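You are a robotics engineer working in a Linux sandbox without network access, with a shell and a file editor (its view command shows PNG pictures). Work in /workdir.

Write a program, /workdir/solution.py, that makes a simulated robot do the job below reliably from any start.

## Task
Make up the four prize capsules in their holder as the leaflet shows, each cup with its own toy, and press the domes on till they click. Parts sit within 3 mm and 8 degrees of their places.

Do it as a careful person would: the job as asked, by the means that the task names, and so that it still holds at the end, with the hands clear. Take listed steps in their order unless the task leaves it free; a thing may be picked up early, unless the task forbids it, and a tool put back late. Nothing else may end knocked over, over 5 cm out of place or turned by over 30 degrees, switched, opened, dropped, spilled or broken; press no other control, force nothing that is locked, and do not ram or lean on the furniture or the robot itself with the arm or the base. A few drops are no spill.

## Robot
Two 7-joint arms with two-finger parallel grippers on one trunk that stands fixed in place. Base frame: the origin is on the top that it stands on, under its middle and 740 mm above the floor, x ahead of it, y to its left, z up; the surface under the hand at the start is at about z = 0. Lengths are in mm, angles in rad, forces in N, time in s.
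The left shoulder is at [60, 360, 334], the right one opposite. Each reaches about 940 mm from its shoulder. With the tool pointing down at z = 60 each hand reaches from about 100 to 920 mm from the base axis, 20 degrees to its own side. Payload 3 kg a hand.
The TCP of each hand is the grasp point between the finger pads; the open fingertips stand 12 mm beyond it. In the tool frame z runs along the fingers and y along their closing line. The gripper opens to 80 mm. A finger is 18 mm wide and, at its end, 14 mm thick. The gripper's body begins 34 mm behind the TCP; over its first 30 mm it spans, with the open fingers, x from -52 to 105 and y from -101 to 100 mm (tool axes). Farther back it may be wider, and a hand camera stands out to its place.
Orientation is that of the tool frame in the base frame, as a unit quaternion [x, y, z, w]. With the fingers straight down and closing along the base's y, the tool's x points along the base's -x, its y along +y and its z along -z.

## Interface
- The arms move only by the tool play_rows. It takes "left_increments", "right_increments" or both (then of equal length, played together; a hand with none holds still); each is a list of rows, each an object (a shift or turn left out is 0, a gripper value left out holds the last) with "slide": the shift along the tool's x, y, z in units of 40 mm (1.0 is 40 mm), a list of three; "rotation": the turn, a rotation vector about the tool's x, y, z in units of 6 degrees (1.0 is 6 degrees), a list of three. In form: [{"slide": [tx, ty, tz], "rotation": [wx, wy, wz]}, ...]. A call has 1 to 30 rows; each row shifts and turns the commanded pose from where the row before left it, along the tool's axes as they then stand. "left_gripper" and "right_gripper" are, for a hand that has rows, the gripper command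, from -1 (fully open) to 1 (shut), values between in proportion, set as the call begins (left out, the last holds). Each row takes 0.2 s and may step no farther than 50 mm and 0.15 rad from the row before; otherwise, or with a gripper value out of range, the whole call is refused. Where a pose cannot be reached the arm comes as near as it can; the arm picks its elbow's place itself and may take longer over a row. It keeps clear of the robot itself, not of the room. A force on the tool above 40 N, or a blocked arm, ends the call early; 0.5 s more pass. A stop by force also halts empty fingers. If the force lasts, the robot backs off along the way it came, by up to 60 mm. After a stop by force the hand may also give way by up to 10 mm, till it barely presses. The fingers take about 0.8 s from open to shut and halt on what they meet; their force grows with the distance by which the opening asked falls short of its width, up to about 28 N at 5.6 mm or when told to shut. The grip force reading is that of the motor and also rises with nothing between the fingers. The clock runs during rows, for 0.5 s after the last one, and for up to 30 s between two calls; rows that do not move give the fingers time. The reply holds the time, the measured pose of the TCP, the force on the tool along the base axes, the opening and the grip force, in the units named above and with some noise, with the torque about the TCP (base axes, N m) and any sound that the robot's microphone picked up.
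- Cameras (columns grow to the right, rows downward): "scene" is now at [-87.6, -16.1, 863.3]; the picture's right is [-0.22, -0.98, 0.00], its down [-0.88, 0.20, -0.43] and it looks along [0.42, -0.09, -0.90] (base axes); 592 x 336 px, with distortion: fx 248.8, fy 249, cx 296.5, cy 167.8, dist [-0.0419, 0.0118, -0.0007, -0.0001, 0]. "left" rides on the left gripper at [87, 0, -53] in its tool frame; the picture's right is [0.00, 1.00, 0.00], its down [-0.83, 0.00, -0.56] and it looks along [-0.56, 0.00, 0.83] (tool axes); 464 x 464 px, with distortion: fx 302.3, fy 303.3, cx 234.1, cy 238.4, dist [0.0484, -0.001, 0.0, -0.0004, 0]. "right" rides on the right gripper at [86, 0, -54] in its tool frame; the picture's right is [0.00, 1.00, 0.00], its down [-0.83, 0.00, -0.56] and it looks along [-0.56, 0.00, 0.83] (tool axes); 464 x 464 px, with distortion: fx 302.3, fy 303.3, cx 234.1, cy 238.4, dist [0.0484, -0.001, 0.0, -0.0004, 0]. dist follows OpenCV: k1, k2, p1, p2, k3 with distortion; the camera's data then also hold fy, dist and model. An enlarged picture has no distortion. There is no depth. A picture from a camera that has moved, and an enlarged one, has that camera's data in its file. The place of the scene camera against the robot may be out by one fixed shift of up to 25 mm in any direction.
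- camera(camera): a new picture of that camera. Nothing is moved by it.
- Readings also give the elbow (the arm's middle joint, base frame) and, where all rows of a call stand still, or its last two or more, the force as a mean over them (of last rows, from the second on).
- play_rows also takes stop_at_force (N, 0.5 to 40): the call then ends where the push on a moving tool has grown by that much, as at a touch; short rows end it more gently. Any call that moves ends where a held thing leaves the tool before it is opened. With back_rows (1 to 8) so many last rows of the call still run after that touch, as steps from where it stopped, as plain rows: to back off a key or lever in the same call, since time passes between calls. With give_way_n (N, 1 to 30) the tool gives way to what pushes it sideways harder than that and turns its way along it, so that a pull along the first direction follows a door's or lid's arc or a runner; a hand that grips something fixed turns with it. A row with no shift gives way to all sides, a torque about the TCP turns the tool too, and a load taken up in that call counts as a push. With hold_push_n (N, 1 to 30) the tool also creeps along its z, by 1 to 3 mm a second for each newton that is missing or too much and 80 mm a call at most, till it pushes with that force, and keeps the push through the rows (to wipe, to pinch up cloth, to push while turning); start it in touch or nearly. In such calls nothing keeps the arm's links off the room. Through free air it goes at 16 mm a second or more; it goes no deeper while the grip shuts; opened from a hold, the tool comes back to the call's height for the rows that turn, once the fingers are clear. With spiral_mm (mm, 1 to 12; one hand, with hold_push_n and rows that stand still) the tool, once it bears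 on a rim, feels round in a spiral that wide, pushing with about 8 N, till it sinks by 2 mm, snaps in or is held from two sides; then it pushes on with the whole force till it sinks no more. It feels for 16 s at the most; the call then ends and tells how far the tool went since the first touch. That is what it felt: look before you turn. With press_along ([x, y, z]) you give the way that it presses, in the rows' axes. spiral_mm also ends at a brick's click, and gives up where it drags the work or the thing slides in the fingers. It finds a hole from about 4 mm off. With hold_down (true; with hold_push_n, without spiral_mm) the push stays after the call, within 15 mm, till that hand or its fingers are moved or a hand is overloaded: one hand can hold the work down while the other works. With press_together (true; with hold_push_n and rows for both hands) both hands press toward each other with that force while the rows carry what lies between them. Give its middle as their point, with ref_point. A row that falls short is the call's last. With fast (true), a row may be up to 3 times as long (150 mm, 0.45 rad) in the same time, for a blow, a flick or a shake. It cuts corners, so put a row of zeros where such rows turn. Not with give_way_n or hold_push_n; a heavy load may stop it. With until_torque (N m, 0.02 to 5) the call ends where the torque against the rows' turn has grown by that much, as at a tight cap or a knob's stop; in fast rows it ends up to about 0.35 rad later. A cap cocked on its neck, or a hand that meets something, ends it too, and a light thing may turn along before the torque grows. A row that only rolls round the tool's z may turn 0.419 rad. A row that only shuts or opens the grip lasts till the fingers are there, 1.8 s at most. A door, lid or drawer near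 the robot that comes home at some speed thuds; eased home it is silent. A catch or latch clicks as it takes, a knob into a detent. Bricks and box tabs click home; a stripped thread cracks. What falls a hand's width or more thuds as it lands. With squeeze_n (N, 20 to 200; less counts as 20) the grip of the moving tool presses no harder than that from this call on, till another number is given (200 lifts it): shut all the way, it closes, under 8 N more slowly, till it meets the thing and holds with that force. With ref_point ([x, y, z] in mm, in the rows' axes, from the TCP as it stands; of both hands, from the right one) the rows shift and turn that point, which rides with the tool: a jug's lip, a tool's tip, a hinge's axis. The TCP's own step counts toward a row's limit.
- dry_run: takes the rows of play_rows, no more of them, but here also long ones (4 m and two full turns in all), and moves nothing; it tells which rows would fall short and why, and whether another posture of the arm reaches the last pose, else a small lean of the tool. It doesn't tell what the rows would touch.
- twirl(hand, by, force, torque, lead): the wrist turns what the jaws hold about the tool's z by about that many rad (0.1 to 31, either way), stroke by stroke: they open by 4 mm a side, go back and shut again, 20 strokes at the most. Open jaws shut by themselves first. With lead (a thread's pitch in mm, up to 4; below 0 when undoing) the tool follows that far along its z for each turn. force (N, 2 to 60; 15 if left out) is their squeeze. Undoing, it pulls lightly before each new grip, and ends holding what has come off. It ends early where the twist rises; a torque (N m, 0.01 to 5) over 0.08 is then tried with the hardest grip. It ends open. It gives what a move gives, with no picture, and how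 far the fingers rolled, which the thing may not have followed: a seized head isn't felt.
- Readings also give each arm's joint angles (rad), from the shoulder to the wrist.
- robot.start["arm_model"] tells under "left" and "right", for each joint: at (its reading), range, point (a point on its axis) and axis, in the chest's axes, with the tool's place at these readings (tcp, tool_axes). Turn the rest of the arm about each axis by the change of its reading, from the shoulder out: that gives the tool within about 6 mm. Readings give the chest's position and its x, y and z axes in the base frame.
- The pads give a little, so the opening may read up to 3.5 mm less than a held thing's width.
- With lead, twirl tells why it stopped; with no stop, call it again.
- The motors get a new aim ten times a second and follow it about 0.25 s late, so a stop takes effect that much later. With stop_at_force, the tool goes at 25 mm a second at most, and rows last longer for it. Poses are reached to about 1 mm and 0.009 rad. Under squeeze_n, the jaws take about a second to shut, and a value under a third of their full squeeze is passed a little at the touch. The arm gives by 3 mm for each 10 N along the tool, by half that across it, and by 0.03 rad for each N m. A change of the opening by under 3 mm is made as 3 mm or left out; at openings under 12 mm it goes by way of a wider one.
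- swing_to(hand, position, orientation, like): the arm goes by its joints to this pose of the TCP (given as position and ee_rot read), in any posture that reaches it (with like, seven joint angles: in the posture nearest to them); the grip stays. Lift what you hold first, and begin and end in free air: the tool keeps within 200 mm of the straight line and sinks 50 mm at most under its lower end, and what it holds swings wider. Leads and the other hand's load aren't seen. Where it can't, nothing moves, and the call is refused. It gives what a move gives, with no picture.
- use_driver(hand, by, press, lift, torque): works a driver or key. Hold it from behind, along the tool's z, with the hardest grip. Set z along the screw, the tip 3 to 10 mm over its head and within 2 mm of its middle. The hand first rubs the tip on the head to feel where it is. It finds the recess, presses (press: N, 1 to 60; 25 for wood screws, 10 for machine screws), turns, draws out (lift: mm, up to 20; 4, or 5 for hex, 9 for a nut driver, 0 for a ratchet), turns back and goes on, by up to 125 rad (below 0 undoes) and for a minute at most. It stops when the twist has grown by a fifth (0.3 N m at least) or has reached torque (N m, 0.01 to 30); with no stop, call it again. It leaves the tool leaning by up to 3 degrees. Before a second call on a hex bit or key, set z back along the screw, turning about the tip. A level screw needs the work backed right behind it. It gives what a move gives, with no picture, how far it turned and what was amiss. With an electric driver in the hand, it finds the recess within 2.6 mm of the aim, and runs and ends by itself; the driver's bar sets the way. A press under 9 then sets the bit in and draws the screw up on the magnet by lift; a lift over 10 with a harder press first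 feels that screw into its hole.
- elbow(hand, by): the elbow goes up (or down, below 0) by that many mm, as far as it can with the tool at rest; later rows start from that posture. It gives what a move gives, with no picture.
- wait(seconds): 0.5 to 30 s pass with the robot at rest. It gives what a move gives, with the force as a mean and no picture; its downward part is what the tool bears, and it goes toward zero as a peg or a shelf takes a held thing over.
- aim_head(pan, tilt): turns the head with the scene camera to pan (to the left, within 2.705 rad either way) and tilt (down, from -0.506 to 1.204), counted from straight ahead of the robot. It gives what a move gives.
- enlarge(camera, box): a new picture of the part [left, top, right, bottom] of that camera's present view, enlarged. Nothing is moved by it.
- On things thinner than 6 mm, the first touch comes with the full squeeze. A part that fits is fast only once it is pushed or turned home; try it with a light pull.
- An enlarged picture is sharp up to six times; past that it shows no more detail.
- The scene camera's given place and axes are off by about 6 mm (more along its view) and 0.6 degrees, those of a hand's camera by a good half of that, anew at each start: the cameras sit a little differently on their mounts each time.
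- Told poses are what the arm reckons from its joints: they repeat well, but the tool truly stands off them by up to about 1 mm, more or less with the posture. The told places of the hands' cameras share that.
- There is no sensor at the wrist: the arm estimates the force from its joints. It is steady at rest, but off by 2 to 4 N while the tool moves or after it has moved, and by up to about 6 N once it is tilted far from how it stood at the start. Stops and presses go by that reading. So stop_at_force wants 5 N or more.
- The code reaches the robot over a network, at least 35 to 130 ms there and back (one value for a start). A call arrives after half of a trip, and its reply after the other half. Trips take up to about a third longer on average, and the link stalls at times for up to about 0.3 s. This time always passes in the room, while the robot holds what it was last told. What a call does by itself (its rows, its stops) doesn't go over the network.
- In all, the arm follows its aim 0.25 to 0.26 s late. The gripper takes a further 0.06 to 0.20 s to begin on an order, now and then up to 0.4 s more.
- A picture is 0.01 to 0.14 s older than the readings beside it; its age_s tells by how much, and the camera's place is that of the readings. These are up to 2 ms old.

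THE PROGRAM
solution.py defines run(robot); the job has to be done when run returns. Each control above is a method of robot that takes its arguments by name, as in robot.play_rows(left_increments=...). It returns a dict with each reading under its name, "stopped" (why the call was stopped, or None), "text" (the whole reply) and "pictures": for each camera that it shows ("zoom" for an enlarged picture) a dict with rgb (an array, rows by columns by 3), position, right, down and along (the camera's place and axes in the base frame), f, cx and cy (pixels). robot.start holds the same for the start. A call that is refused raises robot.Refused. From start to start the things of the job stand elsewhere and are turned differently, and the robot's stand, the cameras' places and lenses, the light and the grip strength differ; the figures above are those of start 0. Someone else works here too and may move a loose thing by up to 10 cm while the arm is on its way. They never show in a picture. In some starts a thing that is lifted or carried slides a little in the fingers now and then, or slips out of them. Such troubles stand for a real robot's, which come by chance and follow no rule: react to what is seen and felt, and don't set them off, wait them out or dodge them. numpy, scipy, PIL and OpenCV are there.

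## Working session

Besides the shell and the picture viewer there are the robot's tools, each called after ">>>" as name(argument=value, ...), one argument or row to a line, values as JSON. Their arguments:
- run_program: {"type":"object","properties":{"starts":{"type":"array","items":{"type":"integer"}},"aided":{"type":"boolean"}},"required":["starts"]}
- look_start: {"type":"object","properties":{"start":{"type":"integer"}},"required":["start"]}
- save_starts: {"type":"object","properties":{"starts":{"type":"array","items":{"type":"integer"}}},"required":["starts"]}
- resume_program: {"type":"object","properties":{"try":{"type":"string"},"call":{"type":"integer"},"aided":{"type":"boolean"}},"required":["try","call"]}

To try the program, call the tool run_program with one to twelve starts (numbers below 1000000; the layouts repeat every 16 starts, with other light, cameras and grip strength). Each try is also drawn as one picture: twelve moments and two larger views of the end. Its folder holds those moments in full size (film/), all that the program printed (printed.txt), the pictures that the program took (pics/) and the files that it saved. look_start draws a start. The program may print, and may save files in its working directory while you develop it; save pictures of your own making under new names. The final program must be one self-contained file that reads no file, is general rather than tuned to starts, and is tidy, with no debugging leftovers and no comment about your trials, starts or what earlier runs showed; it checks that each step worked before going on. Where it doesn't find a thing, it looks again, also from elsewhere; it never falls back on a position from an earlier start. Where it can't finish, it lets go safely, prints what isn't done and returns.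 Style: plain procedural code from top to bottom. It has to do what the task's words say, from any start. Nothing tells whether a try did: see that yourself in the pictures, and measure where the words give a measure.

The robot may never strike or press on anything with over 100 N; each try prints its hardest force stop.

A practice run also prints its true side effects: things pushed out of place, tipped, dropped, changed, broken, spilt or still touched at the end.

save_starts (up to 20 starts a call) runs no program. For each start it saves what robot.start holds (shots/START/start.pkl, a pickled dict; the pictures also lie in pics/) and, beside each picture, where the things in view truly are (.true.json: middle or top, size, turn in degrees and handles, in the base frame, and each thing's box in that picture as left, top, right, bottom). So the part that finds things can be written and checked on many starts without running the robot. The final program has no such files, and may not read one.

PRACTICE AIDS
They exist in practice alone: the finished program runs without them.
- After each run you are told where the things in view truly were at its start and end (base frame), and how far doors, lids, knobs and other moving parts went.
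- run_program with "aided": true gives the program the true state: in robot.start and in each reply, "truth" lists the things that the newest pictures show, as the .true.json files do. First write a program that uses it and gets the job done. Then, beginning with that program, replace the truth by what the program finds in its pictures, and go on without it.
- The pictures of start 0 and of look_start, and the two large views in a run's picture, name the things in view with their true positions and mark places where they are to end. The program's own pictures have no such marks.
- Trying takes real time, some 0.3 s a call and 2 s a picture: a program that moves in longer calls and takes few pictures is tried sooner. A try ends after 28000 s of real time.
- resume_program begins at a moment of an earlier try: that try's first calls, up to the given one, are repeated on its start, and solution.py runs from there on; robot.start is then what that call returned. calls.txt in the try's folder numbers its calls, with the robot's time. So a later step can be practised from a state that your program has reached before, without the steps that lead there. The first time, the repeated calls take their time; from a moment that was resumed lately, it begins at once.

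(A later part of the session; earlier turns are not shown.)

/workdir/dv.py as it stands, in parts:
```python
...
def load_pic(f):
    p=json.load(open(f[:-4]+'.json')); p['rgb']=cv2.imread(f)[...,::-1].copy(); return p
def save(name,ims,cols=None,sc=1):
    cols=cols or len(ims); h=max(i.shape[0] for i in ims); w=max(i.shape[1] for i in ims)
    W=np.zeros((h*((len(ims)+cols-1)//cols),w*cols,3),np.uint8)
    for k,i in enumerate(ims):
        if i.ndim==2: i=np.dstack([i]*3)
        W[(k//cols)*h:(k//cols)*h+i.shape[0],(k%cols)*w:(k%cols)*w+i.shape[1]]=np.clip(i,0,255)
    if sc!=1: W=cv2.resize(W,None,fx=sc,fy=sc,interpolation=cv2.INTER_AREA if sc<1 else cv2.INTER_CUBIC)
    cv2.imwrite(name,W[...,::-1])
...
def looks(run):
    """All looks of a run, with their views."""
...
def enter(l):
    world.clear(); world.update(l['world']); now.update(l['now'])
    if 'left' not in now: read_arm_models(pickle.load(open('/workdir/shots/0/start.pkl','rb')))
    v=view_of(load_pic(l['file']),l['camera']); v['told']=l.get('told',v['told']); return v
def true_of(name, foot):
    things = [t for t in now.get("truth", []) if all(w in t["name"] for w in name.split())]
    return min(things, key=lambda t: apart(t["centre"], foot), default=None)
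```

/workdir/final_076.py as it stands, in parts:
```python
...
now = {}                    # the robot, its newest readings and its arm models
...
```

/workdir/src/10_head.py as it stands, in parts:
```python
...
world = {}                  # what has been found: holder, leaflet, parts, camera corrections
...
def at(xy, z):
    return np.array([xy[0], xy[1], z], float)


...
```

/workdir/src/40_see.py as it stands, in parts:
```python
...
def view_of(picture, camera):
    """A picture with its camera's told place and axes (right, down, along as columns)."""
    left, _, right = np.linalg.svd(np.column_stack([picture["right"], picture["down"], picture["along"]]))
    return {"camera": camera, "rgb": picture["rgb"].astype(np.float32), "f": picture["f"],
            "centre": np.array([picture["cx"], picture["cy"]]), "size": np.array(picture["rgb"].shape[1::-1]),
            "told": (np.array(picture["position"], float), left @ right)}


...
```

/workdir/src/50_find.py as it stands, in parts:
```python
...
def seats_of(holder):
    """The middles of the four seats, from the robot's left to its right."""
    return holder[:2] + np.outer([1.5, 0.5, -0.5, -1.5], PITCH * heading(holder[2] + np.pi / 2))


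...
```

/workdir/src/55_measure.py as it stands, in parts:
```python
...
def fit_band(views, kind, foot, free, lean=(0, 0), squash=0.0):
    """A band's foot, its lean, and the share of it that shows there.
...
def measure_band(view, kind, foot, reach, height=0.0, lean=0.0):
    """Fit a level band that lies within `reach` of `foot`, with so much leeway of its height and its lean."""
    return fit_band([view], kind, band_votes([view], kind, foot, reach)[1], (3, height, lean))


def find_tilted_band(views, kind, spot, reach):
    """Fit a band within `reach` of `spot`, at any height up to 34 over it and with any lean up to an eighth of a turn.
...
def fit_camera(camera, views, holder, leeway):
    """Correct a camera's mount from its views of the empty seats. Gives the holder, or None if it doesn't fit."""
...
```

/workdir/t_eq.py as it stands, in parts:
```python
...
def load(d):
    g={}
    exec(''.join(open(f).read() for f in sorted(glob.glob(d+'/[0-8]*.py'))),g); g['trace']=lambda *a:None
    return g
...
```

>>> run_program(
  starts=[1006,1007,1008,1009,1010,1011,1012,1013,1014,1015,1016,1017],
)

```text
start 1006: the program ran to its end; ended at 693 s after 492 calls; force stops 0; side effects: none; picture: runs/076_start1006/film.png
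truly, at the start (base frame, mm): pink capsule cup middle [434.0, 397.0, 13.0], turned 24.0 degrees; toy doll middle [253.0, 74.0, 16.0], turned 46.0 degrees; blue capsule cup middle [134.0, 115.0, 13.0], turned -17.0 degrees; toy cat middle [421.0, -197.0, 18.0], turned 151.0 degrees; orange capsule cup middle [69.0, 217.0, 13.0], turned -150.0 degrees; toy chick middle [233.0, -138.0, 16.0], turned -104.0 degrees; purple capsule cup middle [471.0, 305.0, 13.0], turned 128.0 degrees; toy frog middle [183.0, -90.0, 15.0], turned -168.0 degrees; clear capsule dome middle [183.0, -209.0, 16.0], turned 71.0 degrees; clear capsule dome middle [275.0, -468.0, 16.0], turned 178.0 degrees; clear capsule dome middle [434.0, -33.0, 16.0], turned -105.0 degrees; clear capsule dome middle [391.0, -345.0, 16.0], turned -81.0 degrees; capsule leaflet middle [616.0, 7.0, 133.0], turned -101.0 degrees; gift box leaflet middle [901.0, 330.0, 133.0], turned 90.0 degrees
truly, at the end (base frame, mm): pink capsule cup middle [340.0, 90.0, 25.0], turned 9.0 degrees; toy doll middle [340.0, 90.0, 32.0], turned -91.0 degrees; blue capsule cup middle [340.0, 10.0, 25.0], turned -77.0 degrees; toy cat middle [340.0, 9.0, 34.0], turned -90.0 degrees; orange capsule cup middle [340.0, -71.0, 25.0], turned 137.0 degrees; toy chick middle [341.0, -71.0, 32.0], turned -91.0 degrees; purple capsule cup middle [340.0, -150.0, 25.0], turned 112.0 degrees; toy frog middle [341.0, -150.0, 31.0], turned -90.0 degrees; clear capsule dome middle [340.0, 10.0, 50.0], turned 128.0 degrees; clear capsule dome middle [340.0, -150.0, 50.0], turned -48.0 degrees; clear capsule dome middle [340.0, 90.0, 50.0], turned 14.0 degrees; clear capsule dome middle [340.0, -71.0, 50.0], turned -7.0 degrees

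start 1007: the program ran to its end; ended at 531 s after 391 calls; force stops 0; side effects: none; picture: runs/076_start1007/film.png
truly, at the start (base frame, mm): pink capsule cup middle [399.0, 330.0, 13.0], turned -4.0 degrees; toy doll middle [425.0, 107.0, 16.0], turned -68.0 degrees; blue capsule cup middle [92.0, 183.0, 13.0], turned 76.0 degrees; toy cat middle [398.0, 401.0, 18.0], turned -30.0 degrees; orange capsule cup middle [208.0, 142.0, 13.0], turned 81.0 degrees; toy chick middle [264.0, 34.0, 16.0], turned -99.0 degrees; purple capsule cup middle [190.0, 278.0, 13.0], turned 106.0 degrees; toy frog middle [438.0, 238.0, 15.0], turned 78.0 degrees; clear capsule dome middle [428.0, 5.0, 16.0], turned 66.0 degrees; clear capsule dome middle [251.0, -258.0, 16.0], turned -152.0 degrees; clear capsule dome middle [390.0, -211.0, 16.0], turned -116.0 degrees; clear capsule dome middle [248.0, -392.0, 16.0], turned -59.0 degrees; capsule leaflet middle [599.0, 13.0, 133.0], turned -91.0 degrees
truly, at the end (base frame, mm): pink capsule cup middle [340.0, 189.0, 25.0], turned -3.0 degrees; toy doll middle [341.0, 189.0, 32.0], turned -91.0 degrees; blue capsule cup middle [340.0, 110.0, 25.0], turned 31.0 degrees; toy cat middle [339.0, 110.0, 34.0], turned -91.0 degrees; orange capsule cup middle [340.0, 30.0, 25.0], turned 81.0 degrees; toy chick middle [339.0, 30.0, 32.0], turned -90.0 degrees; purple capsule cup middle [340.0, -50.0, 25.0], turned 2.0 degrees; toy frog middle [342.0, -50.0, 31.0], turned -90.0 degrees; clear capsule dome middle [340.0, 189.0, 50.0], turned 81.0 degrees; clear capsule dome middle [340.0, 30.0, 50.0], turned -92.0 degrees; clear capsule dome middle [340.0, 110.0, 50.0], turned -132.0 degrees; clear capsule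 dome middle [340.0, -50.0, 50.0], turned 149.0 degrees; dish cloth middle [551.0, -799.0, 41.0], its own corners [[392.0, -954.0, 41.0], [695.0, -957.0, 42.0], [703.0, -653.0, 41.0], [401.0, -651.0, 41.0]], 100% lying open

start 1008: the program ran to its end; ended at 629 s after 433 calls; force stops 0; side effects: none; picture: runs/076_start1008/film.png
truly, at the start (base frame, mm): pink capsule cup middle [82.0, 184.0, 13.0], turned 34.0 degrees; toy doll middle [198.0, -45.0, 16.0], turned 23.0 degrees; blue capsule cup middle [312.0, 185.0, 13.0], turned 163.0 degrees; toy cat middle [306.0, 258.0, 18.0], turned 11.0 degrees; orange capsule cup middle [229.0, 289.0, 13.0], turned -108.0 degrees; toy chick middle [118.0, -204.0, 16.0], turned 118.0 degrees; purple capsule cup middle [391.0, 300.0, 13.0], turned -136.0 degrees; toy frog middle [197.0, 8.0, 15.0], turned 126.0 degrees; clear capsule dome middle [216.0, -342.0, 16.0], turned 37.0 degrees; clear capsule dome middle [400.0, -273.0, 16.0], turned 149.0 degrees; clear capsule dome middle [82.0, -117.0, 16.0], turned 34.0 degrees; clear capsule dome middle [193.0, -434.0, 16.0], turned -82.0 degrees; capsule leaflet middle [575.0, 34.0, 133.0], turned -83.0 degrees
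truly, at the end (base frame, mm): pink capsule cup middle [290.0, 40.0, 25.0], turned -11.0 degrees; toy doll middle [292.0, 40.0, 32.0], turned -91.0 degrees; blue capsule cup middle [291.0, -40.0, 25.0], turned 163.0 degrees; toy cat middle [290.0, -40.0, 34.0], turned -89.0 degrees; orange capsule cup middle [290.0, -120.0, 25.0], turned 146.0 degrees; toy chick middle [291.0, -120.0, 32.0], turned -91.0 degrees; purple capsule cup middle [289.0, -199.0, 25.0], turned -136.0 degrees; toy frog middle [290.0, -200.0, 31.0], turned -91.0 degrees; clear capsule dome middle [290.0, -120.0, 50.0], turned 134.0 degrees; clear capsule dome middle [291.0, -40.0, 50.0], turned 122.0 degrees; clear capsule dome middle [290.0, 40.0, 50.0], turned 170.0 degrees; clear capsule dome middle [289.0, -199.0, 50.0], turned -137.0 degrees

start 1009: the program ran to its end; ended at 551 s after 398 calls; force stops 0; side effects: none; picture: runs/076_start1009/film.png
truly, at the start (base frame, mm): pink capsule cup middle [233.0, 306.0, 13.0], turned 98.0 degrees; toy doll middle [262.0, -239.0, 16.0], turned 16.0 degrees; blue capsule cup middle [210.0, 135.0, 13.0], turned -11.0 degrees; toy cat middle [176.0, -242.0, 18.0], turned 148.0 degrees; orange capsule cup middle [445.0, -29.0, 13.0], turned -89.0 degrees; toy chick middle [367.0, -490.0, 16.0], turned -82.0 degrees; purple capsule cup middle [210.0, -93.0, 13.0], turned 52.0 degrees; toy frog middle [405.0, -182.0, 15.0], turned -104.0 degrees; clear capsule dome middle [428.0, -462.0, 16.0], turned -180.0 degrees; clear capsule dome middle [284.0, -431.0, 16.0], turned 121.0 degrees; clear capsule dome middle [395.0, -591.0, 16.0], turned -163.0 degrees; capsule leaflet middle [619.0, -154.0, 133.0], turned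 -89.0 degrees
truly, at the end (base frame, mm): pink capsule cup middle [340.0, -10.0, 25.0], turned -10.0 degrees; toy doll middle [341.0, -10.0, 32.0], turned -90.0 degrees; blue capsule cup middle [340.0, -90.0, 25.0], turned -25.0 degrees; toy cat middle [340.0, -90.0, 34.0], turned -88.0 degrees; orange capsule cup middle [340.0, -171.0, 25.0], turned -104.0 degrees; toy chick middle [340.0, -171.0, 32.0], turned -91.0 degrees; purple capsule cup middle [341.0, -250.0, 25.0], turned 81.0 degrees; toy frog middle [341.0, -251.0, 31.0], turned -90.0 degrees; clear capsule dome middle [340.0, -10.0, 50.0], turned 40.0 degrees; clear capsule dome middle [340.0, -171.0, 50.0], turned -90.0 degrees; clear capsule dome middle [340.0, -90.0, 50.0], turned -17.0 degrees; clear capsule dome middle [341.0, -250.0, 50.0], turned -119.0 degrees

start 1010: the program ran to its end; ended at 906 s after 623 calls; force stops 0; side effects: none; picture: runs/076_start1010/film.png
truly, at the start (base frame, mm): pink capsule cup middle [413.0, 207.0, 13.0], turned 65.0 degrees; toy doll middle [412.0, -326.0, 16.0], turned -104.0 degrees; blue capsule cup middle [484.0, 336.0, 13.0], turned -51.0 degrees; toy cat middle [473.0, 81.0, 18.0], turned 173.0 degrees; orange capsule cup middle [241.0, 124.0, 13.0], turned -25.0 degrees; toy chick middle [222.0, -39.0, 16.0], turned 14.0 degrees; purple capsule cup middle [283.0, 261.0, 13.0], turned -164.0 degrees; toy frog middle [481.0, 134.0, 15.0], turned 174.0 degrees; clear capsule dome middle [262.0, -409.0, 16.0], turned 126.0 degrees; clear capsule dome middle [175.0, -198.0, 16.0], turned 146.0 degrees; clear capsule dome middle [448.0, -25.0, 16.0], turned -136.0 degrees; clear capsule dome middle [406.0, -538.0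, 16.0], turned 43.0 degrees; capsule leaflet middle [632.0, -27.0, 133.0], turned -88.0 degrees
truly, at the end (base frame, mm): pink capsule cup middle [340.0, 39.0, 25.0], turned 79.0 degrees; toy doll middle [341.0, 40.0, 32.0], turned -90.0 degrees; blue capsule cup middle [340.0, -40.0, 25.0], turned -68.0 degrees; toy cat middle [340.0, -40.0, 34.0], turned -91.0 degrees; orange capsule cup middle [340.0, -121.0, 25.0], turned -52.0 degrees; toy chick middle [340.0, -121.0, 32.0], turned -92.0 degrees; purple capsule cup middle [340.0, -200.0, 25.0], turned 166.0 degrees; toy frog middle [340.0, -200.0, 31.0], turned -94.0 degrees; clear capsule dome middle [340.0, -121.0, 50.0], turned -10.0 degrees; clear capsule dome middle [340.0, -40.0, 50.0], turned -169.0 degrees; clear capsule dome middle [340.0, 39.0, 50.0], turned -149.0 degrees; clear capsule dome middle [340.0, -200.0, 50.0], turned 74.0 degrees

start 1011: the program ran to its end; ended at 646 s after 446 calls; force stops 0; side effects: none; picture: runs/076_start1011/film.png
truly, at the start (base frame, mm): pink capsule cup middle [180.0, -80.0, 13.0], turned -157.0 degrees; toy doll middle [229.0, 125.0, 16.0], turned 54.0 degrees; blue capsule cup middle [310.0, 155.0, 13.0], turned -140.0 degrees; toy cat middle [235.0, -264.0, 18.0], turned -169.0 degrees; orange capsule cup middle [314.0, 339.0, 13.0], turned 96.0 degrees; toy chick middle [282.0, -512.0, 16.0], turned 133.0 degrees; purple capsule cup middle [444.0, -117.0, 13.0], turned 71.0 degrees; toy frog middle [93.0, 215.0, 15.0], turned -27.0 degrees; clear capsule dome middle [447.0, -353.0, 16.0], turned 132.0 degrees; clear capsule dome middle [273.0, -200.0, 16.0], turned -87.0 degrees; clear capsule dome middle [447.0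, -255.0, 16.0], turned -158.0 degrees; capsule leaflet middle [632.0, -41.0, 133.0], turned -95.0 degrees
truly, at the end (base frame, mm): pink capsule cup middle [340.0, -10.0, 25.0], turned -127.0 degrees; toy doll middle [340.0, -10.0, 32.0], turned -90.0 degrees; blue capsule cup middle [340.0, -90.0, 25.0], turned 164.0 degrees; toy cat middle [339.0, -90.0, 34.0], turned -90.0 degrees; orange capsule cup middle [340.0, -171.0, 25.0], turned 141.0 degrees; toy chick middle [341.0, -171.0, 32.0], turned -90.0 degrees; purple capsule cup middle [341.0, -249.0, 25.0], turned 71.0 degrees; toy frog middle [341.0, -249.0, 31.0], turned -90.0 degrees; clear capsule dome middle [340.0, -171.0, 50.0], turned 147.0 degrees; clear capsule dome middle [340.0, -10.0, 50.0], turned -57.0 degrees; clear capsule dome middle [340.0, -90.0, 50.0], turned 127.0 degrees; clear capsule dome middle [341.0, -249.0, 50.0], turned 16.0 degrees

start 1012: the program ran to its end; ended at 645 s after 463 calls; force stops 0; side effects: none; picture: runs/076_start1012/film.png
truly, at the start (base frame, mm): pink capsule cup middle [472.0, 117.0, 13.0], turned -42.0 degrees; toy doll middle [256.0, -126.0, 16.0], turned -85.0 degrees; blue capsule cup middle [175.0, 4.0, 13.0], turned -136.0 degrees; toy cat middle [269.0, -25.0, 18.0], turned -21.0 degrees; orange capsule cup middle [429.0, -102.0, 13.0], turned 145.0 degrees; purple capsule cup middle [175.0, 261.0, 13.0], turned -96.0 degrees; toy frog middle [239.0, -208.0, 15.0], turned -13.0 degrees; clear capsule dome middle [277.0, -377.0, 16.0], turned -28.0 degrees; clear capsule dome middle [438.0, -273.0, 16.0], turned 34.0 degrees; clear capsule dome middle [173.0, -101.0, 16.0], turned -152.0 degrees; clear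 capsule dome middle [377.0, -432.0, 16.0], turned -120.0 degrees; capsule leaflet middle [624.0, -155.0, 133.0], turned -96.0 degrees; gift box leaflet middle [901.0, 230.0, 133.0], turned 90.0 degrees
truly, at the end (base frame, mm): pink capsule cup middle [340.0, -10.0, 25.0], turned -58.0 degrees; toy doll middle [340.0, -10.0, 32.0], turned -91.0 degrees; blue capsule cup middle [340.0, -90.0, 25.0], turned -105.0 degrees; toy cat middle [341.0, -90.0, 34.0], turned -89.0 degrees; orange capsule cup middle [340.0, -170.0, 25.0], turned 154.0 degrees; toy chick middle [340.0, -170.0, 32.0], turned -90.0 degrees; purple capsule cup middle [340.0, -250.0, 25.0], turned 149.0 degrees; toy frog middle [341.0, -250.0, 31.0], turned -91.0 degrees; clear capsule dome middle [340.0, -170.0, 50.0], turned -12.0 degrees; clear capsule dome middle [340.0, -90.0, 50.0], turned -26.0 degrees; clear capsule dome middle [340.0, -10.0, 50.0], turned -107.0 degrees; clear capsule dome middle [340.0, -250.0, 50.0], turned -97.0 degrees

start 1013: the program ran to its end; ended at 571 s after 400 calls; force stops 0; side effects: none; picture: runs/076_start1013/film.png
truly, at the start (base frame, mm): pink capsule cup middle [217.0, 192.0, 13.0], turned -25.0 degrees; toy doll middle [441.0, -195.0, 16.0], turned 13.0 degrees; blue capsule cup middle [428.0, 73.0, 13.0], turned -120.0 degrees; toy cat middle [130.0, -204.0, 18.0], turned -153.0 degrees; orange capsule cup middle [318.0, 124.0, 13.0], turned -47.0 degrees; toy chick middle [194.0, -335.0, 16.0], turned 66.0 degrees; purple capsule cup middle [248.0, -148.0, 13.0], turned -75.0 degrees; toy frog middle [439.0, -42.0, 15.0], turned -47.0 degrees; clear capsule dome middle [433.0, -486.0, 16.0], turned 76.0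 degrees; clear capsule dome middle [244.0, -264.0, 16.0], turned -140.0 degrees; clear capsule dome middle [442.0, -336.0, 16.0], turned -108.0 degrees; capsule leaflet middle [621.0, -170.0, 133.0], turned -98.0 degrees
truly, at the end (base frame, mm): pink capsule cup middle [340.0, -111.0, 25.0], turned -85.0 degrees; toy doll middle [340.0, -110.0, 32.0], turned -91.0 degrees; blue capsule cup middle [340.0, -189.0, 25.0], turned -120.0 degrees; toy cat middle [339.0, -190.0, 34.0], turned -88.0 degrees; orange capsule cup middle [341.0, -270.0, 25.0], turned -17.0 degrees; toy chick middle [340.0, -269.0, 32.0], turned -90.0 degrees; purple capsule cup middle [341.0, -350.0, 25.0], turned -60.0 degrees; toy frog middle [340.0, -350.0, 31.0], turned -90.0 degrees; clear capsule dome middle [341.0, -350.0, 50.0], turned -86.0 degrees; clear capsule dome middle [341.0, -270.0, 50.0], turned 121.0 degrees; clear capsule dome middle [340.0, -111.0, 50.0], turned -155.0 degrees; clear capsule dome middle [340.0, -189.0, 50.0], turned 163.0 degrees

start 1014: the program ran to its end; ended at 1609 s after 965 calls; force stops 0; side effects: none; picture: runs/076_start1014/film.png
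truly, at the start (base frame, mm): pink capsule cup middle [377.0, 467.0, 13.0], turned 85.0 degrees; toy doll middle [435.0, 416.0, 16.0], turned 0.0 degrees; blue capsule cup middle [432.0, 145.0, 13.0], turned -102.0 degrees; toy cat middle [226.0, 79.0, 18.0], turned -76.0 degrees; orange capsule cup middle [150.0, 227.0, 13.0], turned 35.0 degrees; toy chick middle [410.0, 349.0, 16.0], turned 172.0 degrees; purple capsule cup middle [246.0, 299.0, 13.0], turned 111.0 degrees; toy frog middle [250.0, -82.0, 15.0], turned 38.0 degrees; clear capsule dome middle [246.0, 192.0, 16.0], turned -79.0 degrees; clear capsule dome middle [157.0, -221.0, 16.0], turned 148.0 degrees; clear capsule dome middle [434.0, -230.0, 16.0], turned -76.0 degrees; clear capsule dome middle [115.0, -72.0, 16.0], turned 58.0 degrees; capsule leaflet middle [638.0, 183.0, 133.0], turned -85.0 degrees
truly, at the end (base frame, mm): pink capsule cup middle [340.0, 290.0, 25.0], turned 160.0 degrees; toy doll middle [340.0, 289.0, 32.0], turned -90.0 degrees; blue capsule cup middle [340.0, 210.0, 25.0], turned -87.0 degrees; toy cat middle [339.0, 210.0, 34.0], turned -89.0 degrees; orange capsule cup middle [340.0, 130.0, 25.0], turned -41.0 degrees; toy chick middle [340.0, 130.0, 32.0], turned -89.0 degrees; purple capsule cup middle [340.0, 50.0, 25.0], turned 6.0 degrees; toy frog middle [340.0, 50.0, 31.0], turned -88.0 degrees; clear capsule dome middle [340.0, 290.0, 50.0], turned -64.0 degrees; clear capsule dome middle [340.0, 50.0, 50.0], turned 87.0 degrees; clear capsule dome middle [340.0, 130.0, 50.0], turned 153.0 degrees; clear capsule dome middle [340.0, 210.0, 50.0], turned -168.0 degrees; dish cloth middle [551.0, -699.0, 41.0], its own corners [[393.0, -854.0, 41.0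], [695.0, -857.0, 42.0], [704.0, -553.0, 41.0], [401.0, -551.0, 41.0]], 100% lying open

start 1015: the program ran to its end; ended at 903 s after 606 calls; force stops 0; side effects: none; picture: runs/076_start1015/film.png
truly, at the start (base frame, mm): pink capsule cup middle [283.0, 445.0, 13.0], turned -3.0 degrees; toy doll middle [212.0, 161.0, 16.0], turned 22.0 degrees; blue capsule cup middle [449.0, 266.0, 13.0], turned -116.0 degrees; toy cat middle [245.0, -6.0, 18.0], turned -66.0 degrees; orange capsule cup middle [453.0, 88.0, 13.0], turned 87.0 degrees; toy chick middle [245.0, 66.0, 16.0], turned 149.0 degrees; purple capsule cup middle [193.0, 247.0, 13.0], turned 5.0 degrees; toy frog middle [91.0, -152.0, 15.0], turned 35.0 degrees; clear capsule dome middle [340.0, -482.0, 16.0], turned 24.0 degrees; clear capsule dome middle [284.0, -252.0, 16.0], turned -170.0 degrees; clear capsule dome middle [465.0, -270.0, 16.0], turned -32.0 degrees; clear capsule dome middle [259.0, -104.0, 16.0], turned 56.0 degrees; capsule leaflet middle [635.0, -38.0, 133.0], turned -85.0 degrees
truly, at the end (base frame, mm): pink capsule cup middle [339.0, 90.0, 25.0], turned -153.0 degrees; toy doll middle [339.0, 90.0, 32.0], turned -91.0 degrees; blue capsule cup middle [340.0, 11.0, 25.0], turned -176.0 degrees; toy cat middle [340.0, 11.0, 34.0], turned -91.0 degrees; orange capsule cup middle [339.0, -69.0, 25.0], turned 72.0 degrees; toy chick middle [340.0, -70.0, 32.0], turned -91.0 degrees; purple capsule cup middle [340.0, -149.0, 25.0], turned 108.0 degrees; toy frog middle [341.0, -149.0, 31.0], turned -90.0 degrees; clear capsule dome middle [340.0, -149.0, 50.0], turned 69.0 degrees; clear capsule dome middle [340.0, 11.0, 50.0], turned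 145.0 degrees; clear capsule dome middle [339.0, -69.0, 50.0], turned -49.0 degrees; clear capsule dome middle [339.0, 90.0, 50.0], turned 86.0 degrees

start 1016: the program ran to its end; ended at 572 s after 402 calls; force stops 0; side effects: none; picture: runs/076_start1016/film.png
truly, at the start (base frame, mm): pink capsule cup middle [146.0, 130.0, 13.0], turned 128.0 degrees; toy doll middle [427.0, -299.0, 16.0], turned -81.0 degrees; blue capsule cup middle [529.0, 77.0, 13.0], turned -110.0 degrees; toy cat middle [292.0, 79.0, 18.0], turned -73.0 degrees; orange capsule cup middle [144.0, 32.0, 13.0], turned 153.0 degrees; toy chick middle [240.0, -253.0, 16.0], turned 96.0 degrees; purple capsule cup middle [393.0, -8.0, 13.0], turned 168.0 degrees; clear capsule dome middle [416.0, -388.0, 16.0], turned 153.0 degrees; clear capsule dome middle [467.0, -677.0, 16.0], turned -97.0 degrees; capsule leaflet middle [609.0, -202.0, 133.0], turned -78.0 degrees
truly, at the end (base frame, mm): pink capsule cup middle [340.0, -110.0, 25.0], turned 23.0 degrees; toy doll middle [340.0, -110.0, 32.0], turned -90.0 degrees; blue capsule cup middle [340.0, -190.0, 25.0], turned -80.0 degrees; toy cat middle [340.0, -190.0, 34.0], turned -91.0 degrees; orange capsule cup middle [341.0, -270.0, 25.0], turned 153.0 degrees; toy chick middle [340.0, -270.0, 32.0], turned -90.0 degrees; purple capsule cup middle [341.0, -350.0, 25.0], turned 138.0 degrees; toy frog middle [340.0, -350.0, 31.0], turned -89.0 degrees; clear capsule dome middle [340.0, -110.0, 50.0], turned 169.0 degrees; clear capsule dome middle [341.0, -270.0, 50.0], turned -97.0 degrees; clear capsule dome middle [341.0, -350.0, 50.0], turned -98.0 degrees; clear capsule dome middle [340.0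, -190.0, 50.0], turned -34.0 degrees

start 1017: the program ran to its end; ended at 557 s after 406 calls; force stops 0; side effects: none; picture: runs/076_start1017/film.png
truly, at the start (base frame, mm): pink capsule cup middle [436.0, 61.0, 13.0], turned 119.0 degrees; toy doll middle [87.0, 92.0, 16.0], turned 72.0 degrees; blue capsule cup middle [304.0, 311.0, 13.0], turned -158.0 degrees; toy cat middle [140.0, 227.0, 18.0], turned 57.0 degrees; orange capsule cup middle [211.0, 64.0, 13.0], turned -5.0 degrees; toy chick middle [273.0, -109.0, 16.0], turned -46.0 degrees; purple capsule cup middle [219.0, 150.0, 13.0], turned -95.0 degrees; toy frog middle [185.0, -166.0, 15.0], turned 89.0 degrees; clear capsule dome middle [430.0, -20.0, 16.0], turned -80.0 degrees; clear capsule dome middle [311.0, -425.0, 16.0], turned 156.0 degrees; clear capsule dome middle [434.0, -104.0, 16.0], turned 5.0 degrees; clear capsule dome middle [323.0, -295.0, 16.0], turned 140.0 degrees; capsule leaflet middle [600.0, -58.0, 133.0], turned -90.0 degrees
truly, at the end (base frame, mm): pink capsule cup middle [340.0, 91.0, 25.0], turned 119.0 degrees; toy doll middle [340.0, 90.0, 32.0], turned -90.0 degrees; blue capsule cup middle [340.0, 11.0, 25.0], turned -128.0 degrees; toy cat middle [340.0, 10.0, 34.0], turned -90.0 degrees; orange capsule cup middle [340.0, -69.0, 25.0], turned -20.0 degrees; toy chick middle [340.0, -69.0, 32.0], turned -91.0 degrees; purple capsule cup middle [340.0, -150.0, 25.0], turned -156.0 degrees; toy frog middle [341.0, -150.0, 31.0], turned -88.0 degrees; clear capsule dome middle [340.0, 91.0, 50.0], turned 159.0 degrees; clear capsule dome middle [340.0, -150.0, 50.0], turned -69.0 degrees; clear capsule dome middle [340.0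, 11.0, 50.0], turned -101.0 degrees; clear capsule dome middle [340.0, -69.0, 50.0], turned -175.0 degrees
```

```bash
cd /workdir && md5sum solution.py final_076.py; ls runs/076_start1014; head -5 runs/076_start1014/calls.txt | cut -c1-200; for d in runs/076_*; do echo "$d printed=$(wc -c < $d/printed.txt) left=$(grep -ac 'left the tool' $d/calls.txt) stopped=$(grep -aci 'stopped' $d/calls.txt) scene=$(ls $d/pics/*.json | wc -l)"; done
```

```text
899bd58d94c9d5f8d7a18c7cadf61894  solution.py
899bd58d94c9d5f8d7a18c7cadf61894  final_076.py
calls.txt
film
film.png
pics
printed.txt
solution.py
1 1.6 s play_rows
2 4.1 s play_rows
3 6.2 s swing_to
4 8.6 s swing_to
5 9.9 s aim_head
runs/076_start1006 printed=0 left=0 stopped=0 scene=165
runs/076_start1007 printed=0 left=0 stopped=0 scene=121
runs/076_start1008 printed=0 left=0 stopped=0 scene=133
runs/076_start1009 printed=0 left=0 stopped=0 scene=129
runs/076_start1010 printed=0 left=0 stopped=0 scene=214
runs/076_start1011 printed=0 left=0 stopped=0 scene=136
runs/076_start1012 printed=0 left=0 stopped=0 scene=147
runs/076_start1013 printed=0 left=0 stopped=0 scene=129
runs/076_start1014 printed=0 left=0 stopped=0 scene=356
runs/076_start1015 printed=0 left=0 stopped=0 scene=215
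runs/076_start1016 printed=0 left=0 stopped=0 scene=128
runs/076_start1017 printed=0 left=0 stopped=0 scene=127
```

View /workdir/runs/076_start1014/film.png

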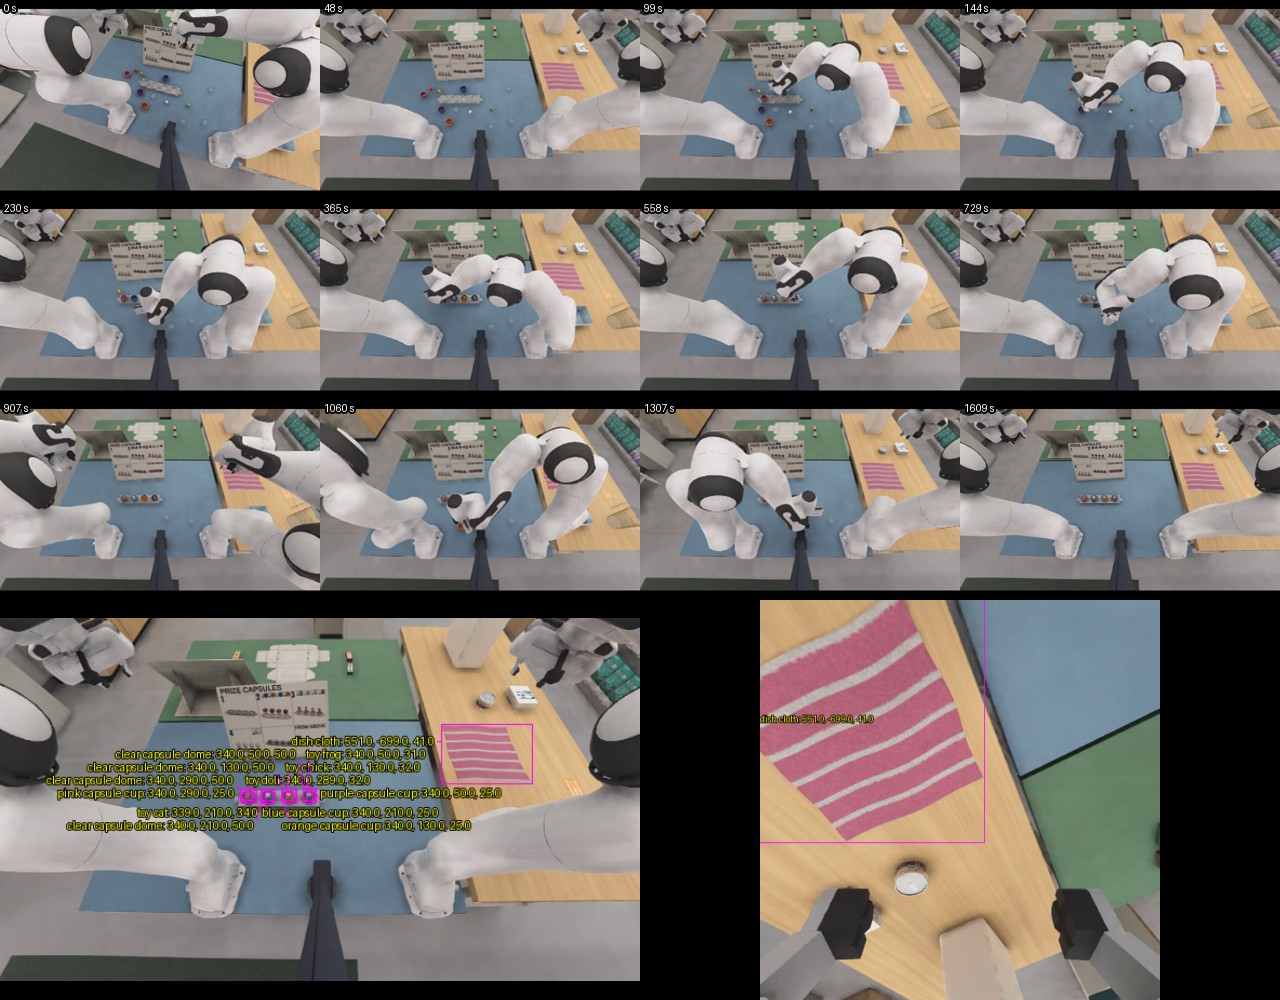

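```bash
cd /workdir && cat > t_story.py <<'EOF'
import sys,glob,json,re,cv2,numpy as np
def pics(run):
    calls=[l.split() for l in open(run+'/calls.txt')]
    times=[float(c[1]) for c in calls if c[3]=='enlarge']
    fs=sorted(glob.glob(run+'/pics/*_zoom.png'),key=lambda f:int(f.split('/')[-1].split('_')[0]))
    return list(zip(times,fs)),len(times),len(fs)
if __name__=='__main__':
    run='runs/076_start'+sys.argv[1]; t0,t1=float(sys.argv[2]),float(sys.argv[3]); S=int(sys.argv[4]); cols=int(sys.argv[5])
    ps,a,b=pics(run); ims=[]
    for t,f in ps:
        j=json.load(open(f[:-4]+'.json'))
        if t0<=t<=t1 and j['position'][2]<330:
            im=cv2.resize(cv2.imread(f),(S,S),interpolation=cv2.INTER_AREA)
            cv2.putText(im,f'{t:.0f}',(2,12),0,0.42,(0,255,255),1); ims.append(im)
    while len(ims)%cols: ims.append(ims[0]*0)
    cv2.imwrite(sys.argv[6],np.vstack([np.hstack(ims[k:k+cols]) for k in range(0,len(ims),cols)])); print(a,b,len(ims))
EOF
python3 t_story.py 1014 430 1250 110 12 tmp.png
python3 - <<'EOF'
import sys; sys.path.insert(0,'/workdir')
from t_story import *
for s in range(1006,1018):
    ps,a,b=pics(f'/workdir/runs/076_start{s}')
    ts=[round(t) for t,f in ps if json.load(open(f[:-4]+'.json'))['position'][2]>700]
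    g=[t for k,t in enumerate(ts) if k==0 or t-ts[k-1]>6]
    print(s,'head looks at',g)
EOF
```

```text
352 352 60
1006 head looks at [9, 66, 246, 336]
1007 head looks at [11, 56]
1008 head looks at [11, 69]
1009 head looks at [10, 53]
1010 head looks at [10, 57, 317, 427, 498, 546, 605]
1011 head looks at [10, 51]
1012 head looks at [10, 50]
1013 head looks at [10, 64]
1014 head looks at [10, 50, 486, 609, 765, 867, 988, 1153, 1370]
1015 head looks at [12, 59, 318, 390, 534, 672]
1016 head looks at [11, 61]
1017 head looks at [11, 56]
```

View /workdir/tmp.png

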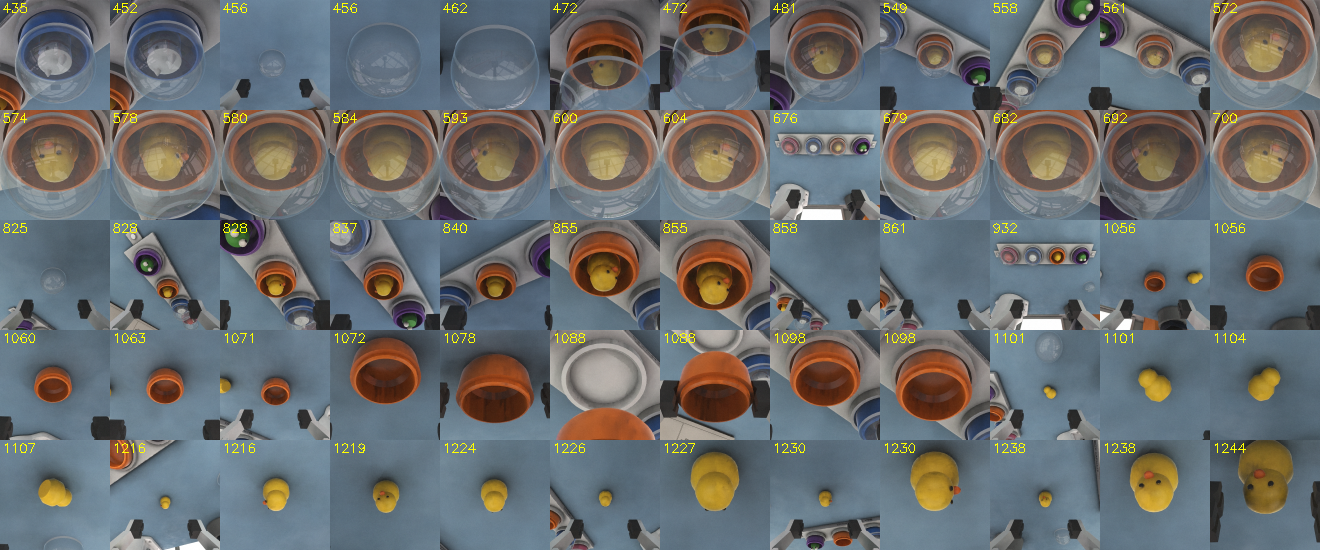

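```bash
cd /workdir && cat > t_x.py <<'EOF'
from dv import *
from t_story import pics
run='runs/076_start1014'
ps,_,_=pics(run)
def V(f):
    p=load_pic(f); return p
for t,f in ps:
    p=json.load(open(f[:-4]+'.json'))
    if (p['position'][2]<400 and t<60) or 425<t<485 or 545<t<565: print(t,f[-13:],np.round(p['position']),np.round(p['along'],2),round(p['f']))
print(p.keys())
EOF
python3 t_x.py; sed -n '/^4[6-9][0-9]\? /p' /dev/null; awk '$2>=461 && $2<=490' runs/076_start1014/calls.txt | tr '\n' ';'
```

```text
16.4 /019_zoom.png [271. 168. 274.] [ 0.56  0.   -0.83] 310
20.9 /022_zoom.png [311. 252. 154.] [ 0.19 -0.53 -0.83] 310
23.4 /025_zoom.png [254. 171. 154.] [ 0.56  0.   -0.83] 310
25.9 /027_zoom.png [311.  90. 154.] [ 0.19  0.53 -0.83] 310
33.8 /032_zoom.png [253. 171. 274.] [ 0.57  0.   -0.82] 310
38.3 /036_zoom.png [308. 251. 154.] [ 0.19 -0.53 -0.83] 310
40.8 /038_zoom.png [251. 169. 154.] [ 0.56  0.   -0.83] 310
43.3 /041_zoom.png [308.  88. 154.] [ 0.2   0.53 -0.82] 310
55.0 /054_zoom.png [314. 529. 124.] [ 0.4  -0.39 -0.83] 310
55.2 /055_zoom.png [314. 529. 124.] [ 0.4  -0.39 -0.83] 767
425.7 /343_zoom.png [277. 273. 122.] [ 0.4  -0.4  -0.83] 758
425.8 /344_zoom.png [276. 273. 122.] [ 0.4  -0.4  -0.83] 698
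434.9 /352_zoom.png [277. 272. 141.] [ 0.4  -0.4  -0.83] 834
451.6 /365_zoom.png [278. 272. 142.] [ 0.4  -0.4  -0.83] 838
456.2 /368_zoom.png [ 497. -171.  113.] [-0.4  -0.4  -0.83] 310
456.3 /369_zoom.png [ 498. -170.  113.] [-0.4  -0.4  -0.83] 824
462.0 /373_zoom.png [ 494. -168.   67.] [-0.4  -0.4  -0.83] 672
471.7 /378_zoom.png [277. 192. 121.] [ 0.4  -0.39 -0.83] 746
471.8 /379_zoom.png [277. 192. 121.] [ 0.4  -0.39 -0.83] 691
480.9 /387_zoom.png [276. 192. 142.] [ 0.4  -0.39 -0.83] 834
549.2 /428_zoom.png [439. 189. 184.] [-0.48 -0.28 -0.83] 553
557.6 /433_zoom.png [398.  30. 184.] [-0.28  0.49 -0.83] 542
560.7 /435_zoom.png [239.  72. 184.] [ 0.49  0.28 -0.83] 544
dict_keys(['position', 'right', 'down', 'along', 'f', 'cx', 'cy', 'age_s'])
331 461.9 s play_rows;332 462.0 s enlarge;333 465.0 s play_rows;334 466.6 s play_rows;335 469.4 s swing_to;336 471.6 s play_rows;337 471.7 s enlarge;338 471.8 s enlarge;339 473.1 s play_rows;340 474.1 s play_rows;341 476.1 s play_rows;342 478.2 s play_rows;343 479.8 s play_rows;344 480.8 s play_rows;345 480.9 s enlarge;346 483.2 s swing_to;347 485.6 s swing_to;348 485.7 s enlarge;349 485.8 s enlarge;350 485.9 s enlarge;351 485.9 s enlarge;352 486.1 s enlarge;353 486.1 s enlarge;354 486.2 s enlarge;
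```

```bash
cd /workdir && cat > t_x.py <<'EOF'
from dv import *
import dv
run='runs/076_start1014/pics/'
def V(n,cam): return view_of(load_pic(run+f'{n:03d}_zoom.png'),cam)
import glob
print([f[-16:] for f in sorted(glob.glob(run+'000*'))])
holder=np.array([340,170,0.])
lee=np.array([4, 4, 7, 0.006, 0.006, 0.006, 10, 10, 0.05])
# which hand made which views is told by the order: far hand first
for cam,ns in (('right',(22,25,27)),('left',(36,38,41))):
    h=fit_camera(cam,[V(n,cam) for n in ns],holder,lee); print(cam,h,world[cam+' fix'])
world.update(holder=h,done=[3,3,2,2])
seats=seats_of(h)
for cam in ('right','left'):
  for n,k in ((352,1),(365,1),(387,2)):
    f,l,s=measure_band(V(n,cam),'dome',at(seats[k],35.5),7,height=3,lean=0.1); print(cam,n,f-at(seats[k],0),l,np.linalg.norm(l).round(3),round(s,2))
  vs=[V(n,cam) for n in (428,433,435)]
  for group in [vs]+[[v] for v in vs]:
    f,l,s=find_tilted_band(group,'dome',at(seats[2],20),45); print(cam,len(group),f-at(seats[2],0),np.degrees(np.linalg.norm(l)).round(1),round(s,2))
save('tmp.png',[V(n,'right')['rgb'] for n in (352,387,435)],sc=0.95)
EOF
python3 t_x.py
```

```text
['cs/000_left.json', 'ics/000_left.png', 's/000_right.json', 'cs/000_right.png', 's/000_scene.json', 'cs/000_scene.png']
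votes [0.27 0.94 0.94 0.88 0.43 0.94 0.94 0.44 0.86 0.89 0.93 0.23]
fit 0.9528718703976435
right [340.7  170.33  -0.  ] [ 0.64 -1.13  2.42 -0.   -0.   -0.  ]
votes [0.25 0.97 0.94 0.89 0.45 0.95 0.97 0.47 0.87 0.92 0.98 0.28]
fit 0.958272327964861
left [338.56 171.19   0.  ] [ 1.18 -0.57 -0.09 -0.    0.   -0.  ]
right 352 [ 0.79 -2.05 33.63] [-0.02 -0.02] 0.031 0.44
right 365 [ 0.39 -0.41 34.23] [ 0.02 -0.04] 0.044 0.49
right 387 [ 0.39 -2.1  33.4 ] [ 0.   -0.02] 0.024 0.51
right 3 [ 1.82 -1.19 36.25] 1.3 0.44
right 1 [-3.38 -0.5  39.35] 34.4 0.64
right 1 [ 1.17 -0.23 34.88] 0.4 0.72
right 1 [ 3.74  0.12 30.9 ] 2.8 0.67
left 352 [ 1.02 -0.71 34.36] [-0.  0.] 0.003 0.6
left 365 [ 1.11 -0.38 33.13] [-0.  0.] 0.002 0.82
left 387 [ 0.65 -1.05 34.71] [-0.02 -0.02] 0.024 0.47
left 3 [-0.61 -0.85 35.03] 1.3 0.46
left 1 [-1.42 -1.27 41.51] 34.3 0.64
left 1 [ 0.53 -2.   36.86] 0.1 0.72
left 1 [ 1.97  0.79 32.85] 2.9 0.67
```

View /workdir/tmp.png

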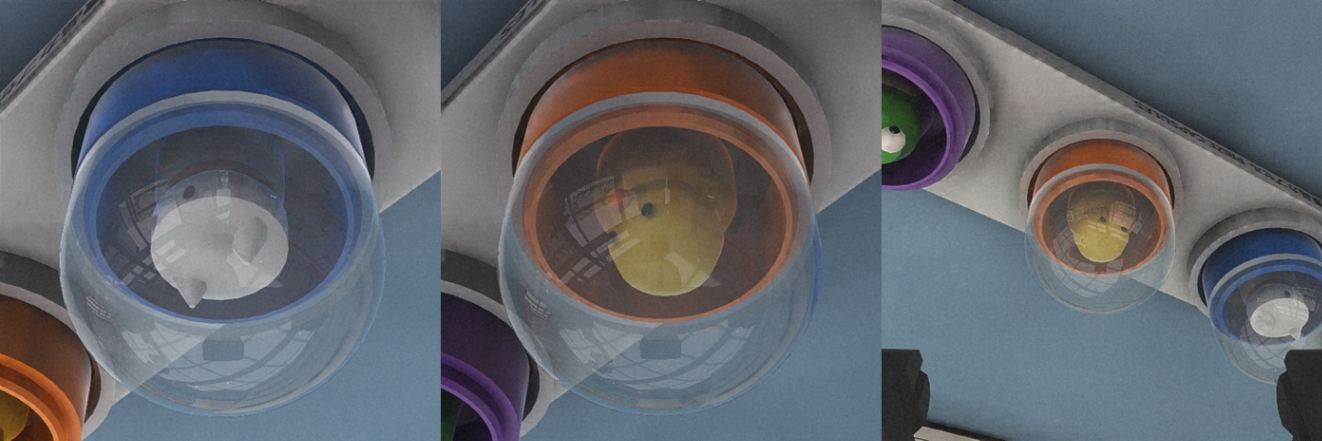

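```bash
cd /workdir; grep -ac "NOTE cocked" runs/*/trace.txt | grep -v ":0"; ls runs/*/looks.pkl | wc -l; cat > t_seat.py <<'EOF'
import sys,pickle
from dv import *
import dv
out=[]
for run in sorted(glob.glob('runs/0[4-7]*')):
    if int(run[5:8])<45: continue
    try: ls=looks(run)
    except Exception as e: continue
    for l in ls:
        if l['by']=='dome_on_seat':
            try: v=enter(l)
            except Exception: continue
            p=l['part']; t=true_of('dome',p['foot'])
            if not t: continue
            v['rgb']=v['rgb'].astype(np.uint8)
            out.append(dict(run=run[5:],t=now['t'],view=v,fix=world.get(l['camera']+' fix'),foot=p['foot'],seat=seats_of(world['holder'])[p['seat']],true=t['centre'],tilt=t['tilt']))
pickle.dump(out,open('seat.pkl','wb')); print(len(out))
EOF
time python3 t_seat.py; ls -la seat.pkl
```

```text
runs/038_start1/trace.txt:1
runs/038_start3/trace.txt:1
runs/051_start18/trace.txt:1
runs/051_start42/trace.txt:1
runs/054_start58/trace.txt:6
runs/055_start70/trace.txt:2
runs/056_start73/trace.txt:2
186
851
-rw-r--r-- 1 agent agent 550189272 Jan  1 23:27 seat.pkl
real	0m26.404s
user	0m13.699s
sys	0m2.469s
```

```bash
cd /workdir && cat > t_seat2.py <<'EOF'
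import sys,pickle
from dv import *
D=pickle.load(open('seat.pkl','rb'))
part=int(sys.argv[1]); R=[]
for d in D[part::2]:
    v=dict(d['view'],rgb=d['view']['rgb'].astype(np.float32)); world[v['camera']+' fix']=d['fix']
    foot=at(d['foot'],35.5)
    old=measure_band(v,'dome',foot,7,height=3,lean=0.1)
    multi=[measure_band(v,'dome',at(foot,z),7,height=3,lean=0.1) for z in (32.5,34,37,38.5)]+[old]
    lev=[measure_band(v,'dome',at(foot,z),7,height=3) for z in (32.5,34,35.5,37,38.5)]
    bl=max(lev,key=lambda f:f[2])
    two=fit_band([v],'dome',bl[0],(3,3,0.1))
    R.append(dict(run=d['run'],t=d['t'],true=d['true'],tilt=d['tilt'],seat=d['seat'],old=old,multi=max(multi,key=lambda f:f[2]),lev=bl,two=two,lev1=lev[2]))
pickle.dump(R,open(f'seat_r{part}.pkl','wb'))
EOF
(OMP_NUM_THREADS=1 python3 t_seat2.py 0 & OMP_NUM_THREADS=1 python3 t_seat2.py 1; wait) ; cat > t_seat3.py <<'EOF'
import pickle,numpy as np
np.set_printoptions(precision=3,suppress=True,linewidth=170)
R=pickle.load(open('seat_r0.pkl','rb'))+pickle.load(open('seat_r1.pkl','rb'))
good=[r for r in R if r['tilt']<=1 and r['true'][2]<=52 and np.hypot(*(np.array(r['true'][:2])-r['seat']))<3.5]
bad=[r for r in R if not any(r is g for g in good)]
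print(len(good),len(bad))
for zt in (50,51,52):
  G=[r for r in good if r['true'][2]==zt]
  if not G: continue
  print('true z',zt,len(G))
  for k in ('old','multi','lev','lev1','two'):
    lean=np.array([np.linalg.norm(r[k][1]) for r in G]); sh=np.array([r[k][2] for r in G]); z=np.array([r[k][0][2] for r in G])
    print(' ',k,'lean',np.percentile(lean,[50,90,99,100]),'>.03:',(lean>.03).sum(),'share',np.percentile(sh,[0,1,10,50]),'z',np.percentile(z,[0,1,10,50,90,99,100]))
for r in bad: print(r['run'],round(r['t']),np.array(r['true'])-[*r['seat'],0],r['tilt'],*[f"{k} z{r[k][0][2]:.1f} l{np.linalg.norm(r[k][1]):.3f} s{r[k][2]:.2f}" for k in ('old','multi','lev')])
EOF
python3 t_seat3.py
```

```text
848 3
true z 50 425
  old lean [0.004 0.007 0.03  0.039] >.03: 4 share [0.431 0.479 0.614 0.812] z [32.431 32.742 33.019 33.264 33.804 35.168 36.035]
  multi lean [0.004 0.006 0.008 0.016] >.03: 0 share [0.549 0.585 0.667 0.812] z [31.969 32.727 32.962 33.229 33.537 33.923 34.141]
  lev lean [0. 0. 0. 0.] >.03: 0 share [0.542 0.583 0.66  0.806] z [32.209 32.815 33.1   33.372 33.655 34.09  34.267]
  lev1 lean [0. 0. 0. 0.] >.03: 0 share [0.542 0.583 0.66  0.799] z [32.209 32.833 33.1   33.375 33.658 34.096 34.273]
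  two lean [0.004 0.006 0.009 0.017] >.03: 0 share [0.507 0.59  0.66  0.812] z [31.968 32.729 32.95  33.231 33.543 33.923 34.142]
true z 52 423
  old lean [0.004 0.006 0.042 0.063] >.03: 8 share [0.444 0.465 0.576 0.674] z [33.595 34.041 34.264 34.546 34.907 36.015 36.428]
  multi lean [0.005 0.024 0.038 0.047] >.03: 27 share [0.542 0.569 0.599 0.674] z [32.251 32.669 33.6   34.49  34.814 35.155 35.314]
  lev lean [0. 0. 0. 0.] >.03: 0 share [0.479 0.51  0.576 0.667] z [31.707 33.035 34.402 34.683 34.992 35.297 35.519]
  lev1 lean [0. 0. 0. 0.] >.03: 0 share [0.472 0.505 0.576 0.667] z [33.777 34.196 34.414 34.688 34.996 35.298 35.525]
  two lean [0.004 0.007 0.027 0.048] >.03: 3 share [0.514 0.542 0.583 0.674] z [31.528 33.384 34.195 34.513 34.827 35.169 35.323]
051_start42 1014 [ 0.664  0.808 52.   ] 4 old z35.5 l0.062 s0.69 multi z35.5 l0.061 s0.70 lev z38.4 l0.000 s0.36
056_start73 1197 [-0.986  5.842 63.   ] 36 old z38.0 l0.029 s0.23 multi z33.0 l0.034 s0.28 lev z31.6 l0.000 s0.27
056_start73 970 [ 0.014  3.842 62.   ] 33 old z33.8 l0.024 s0.25 multi z31.3 l0.055 s0.27 lev z34.2 l0.000 s0.21
```

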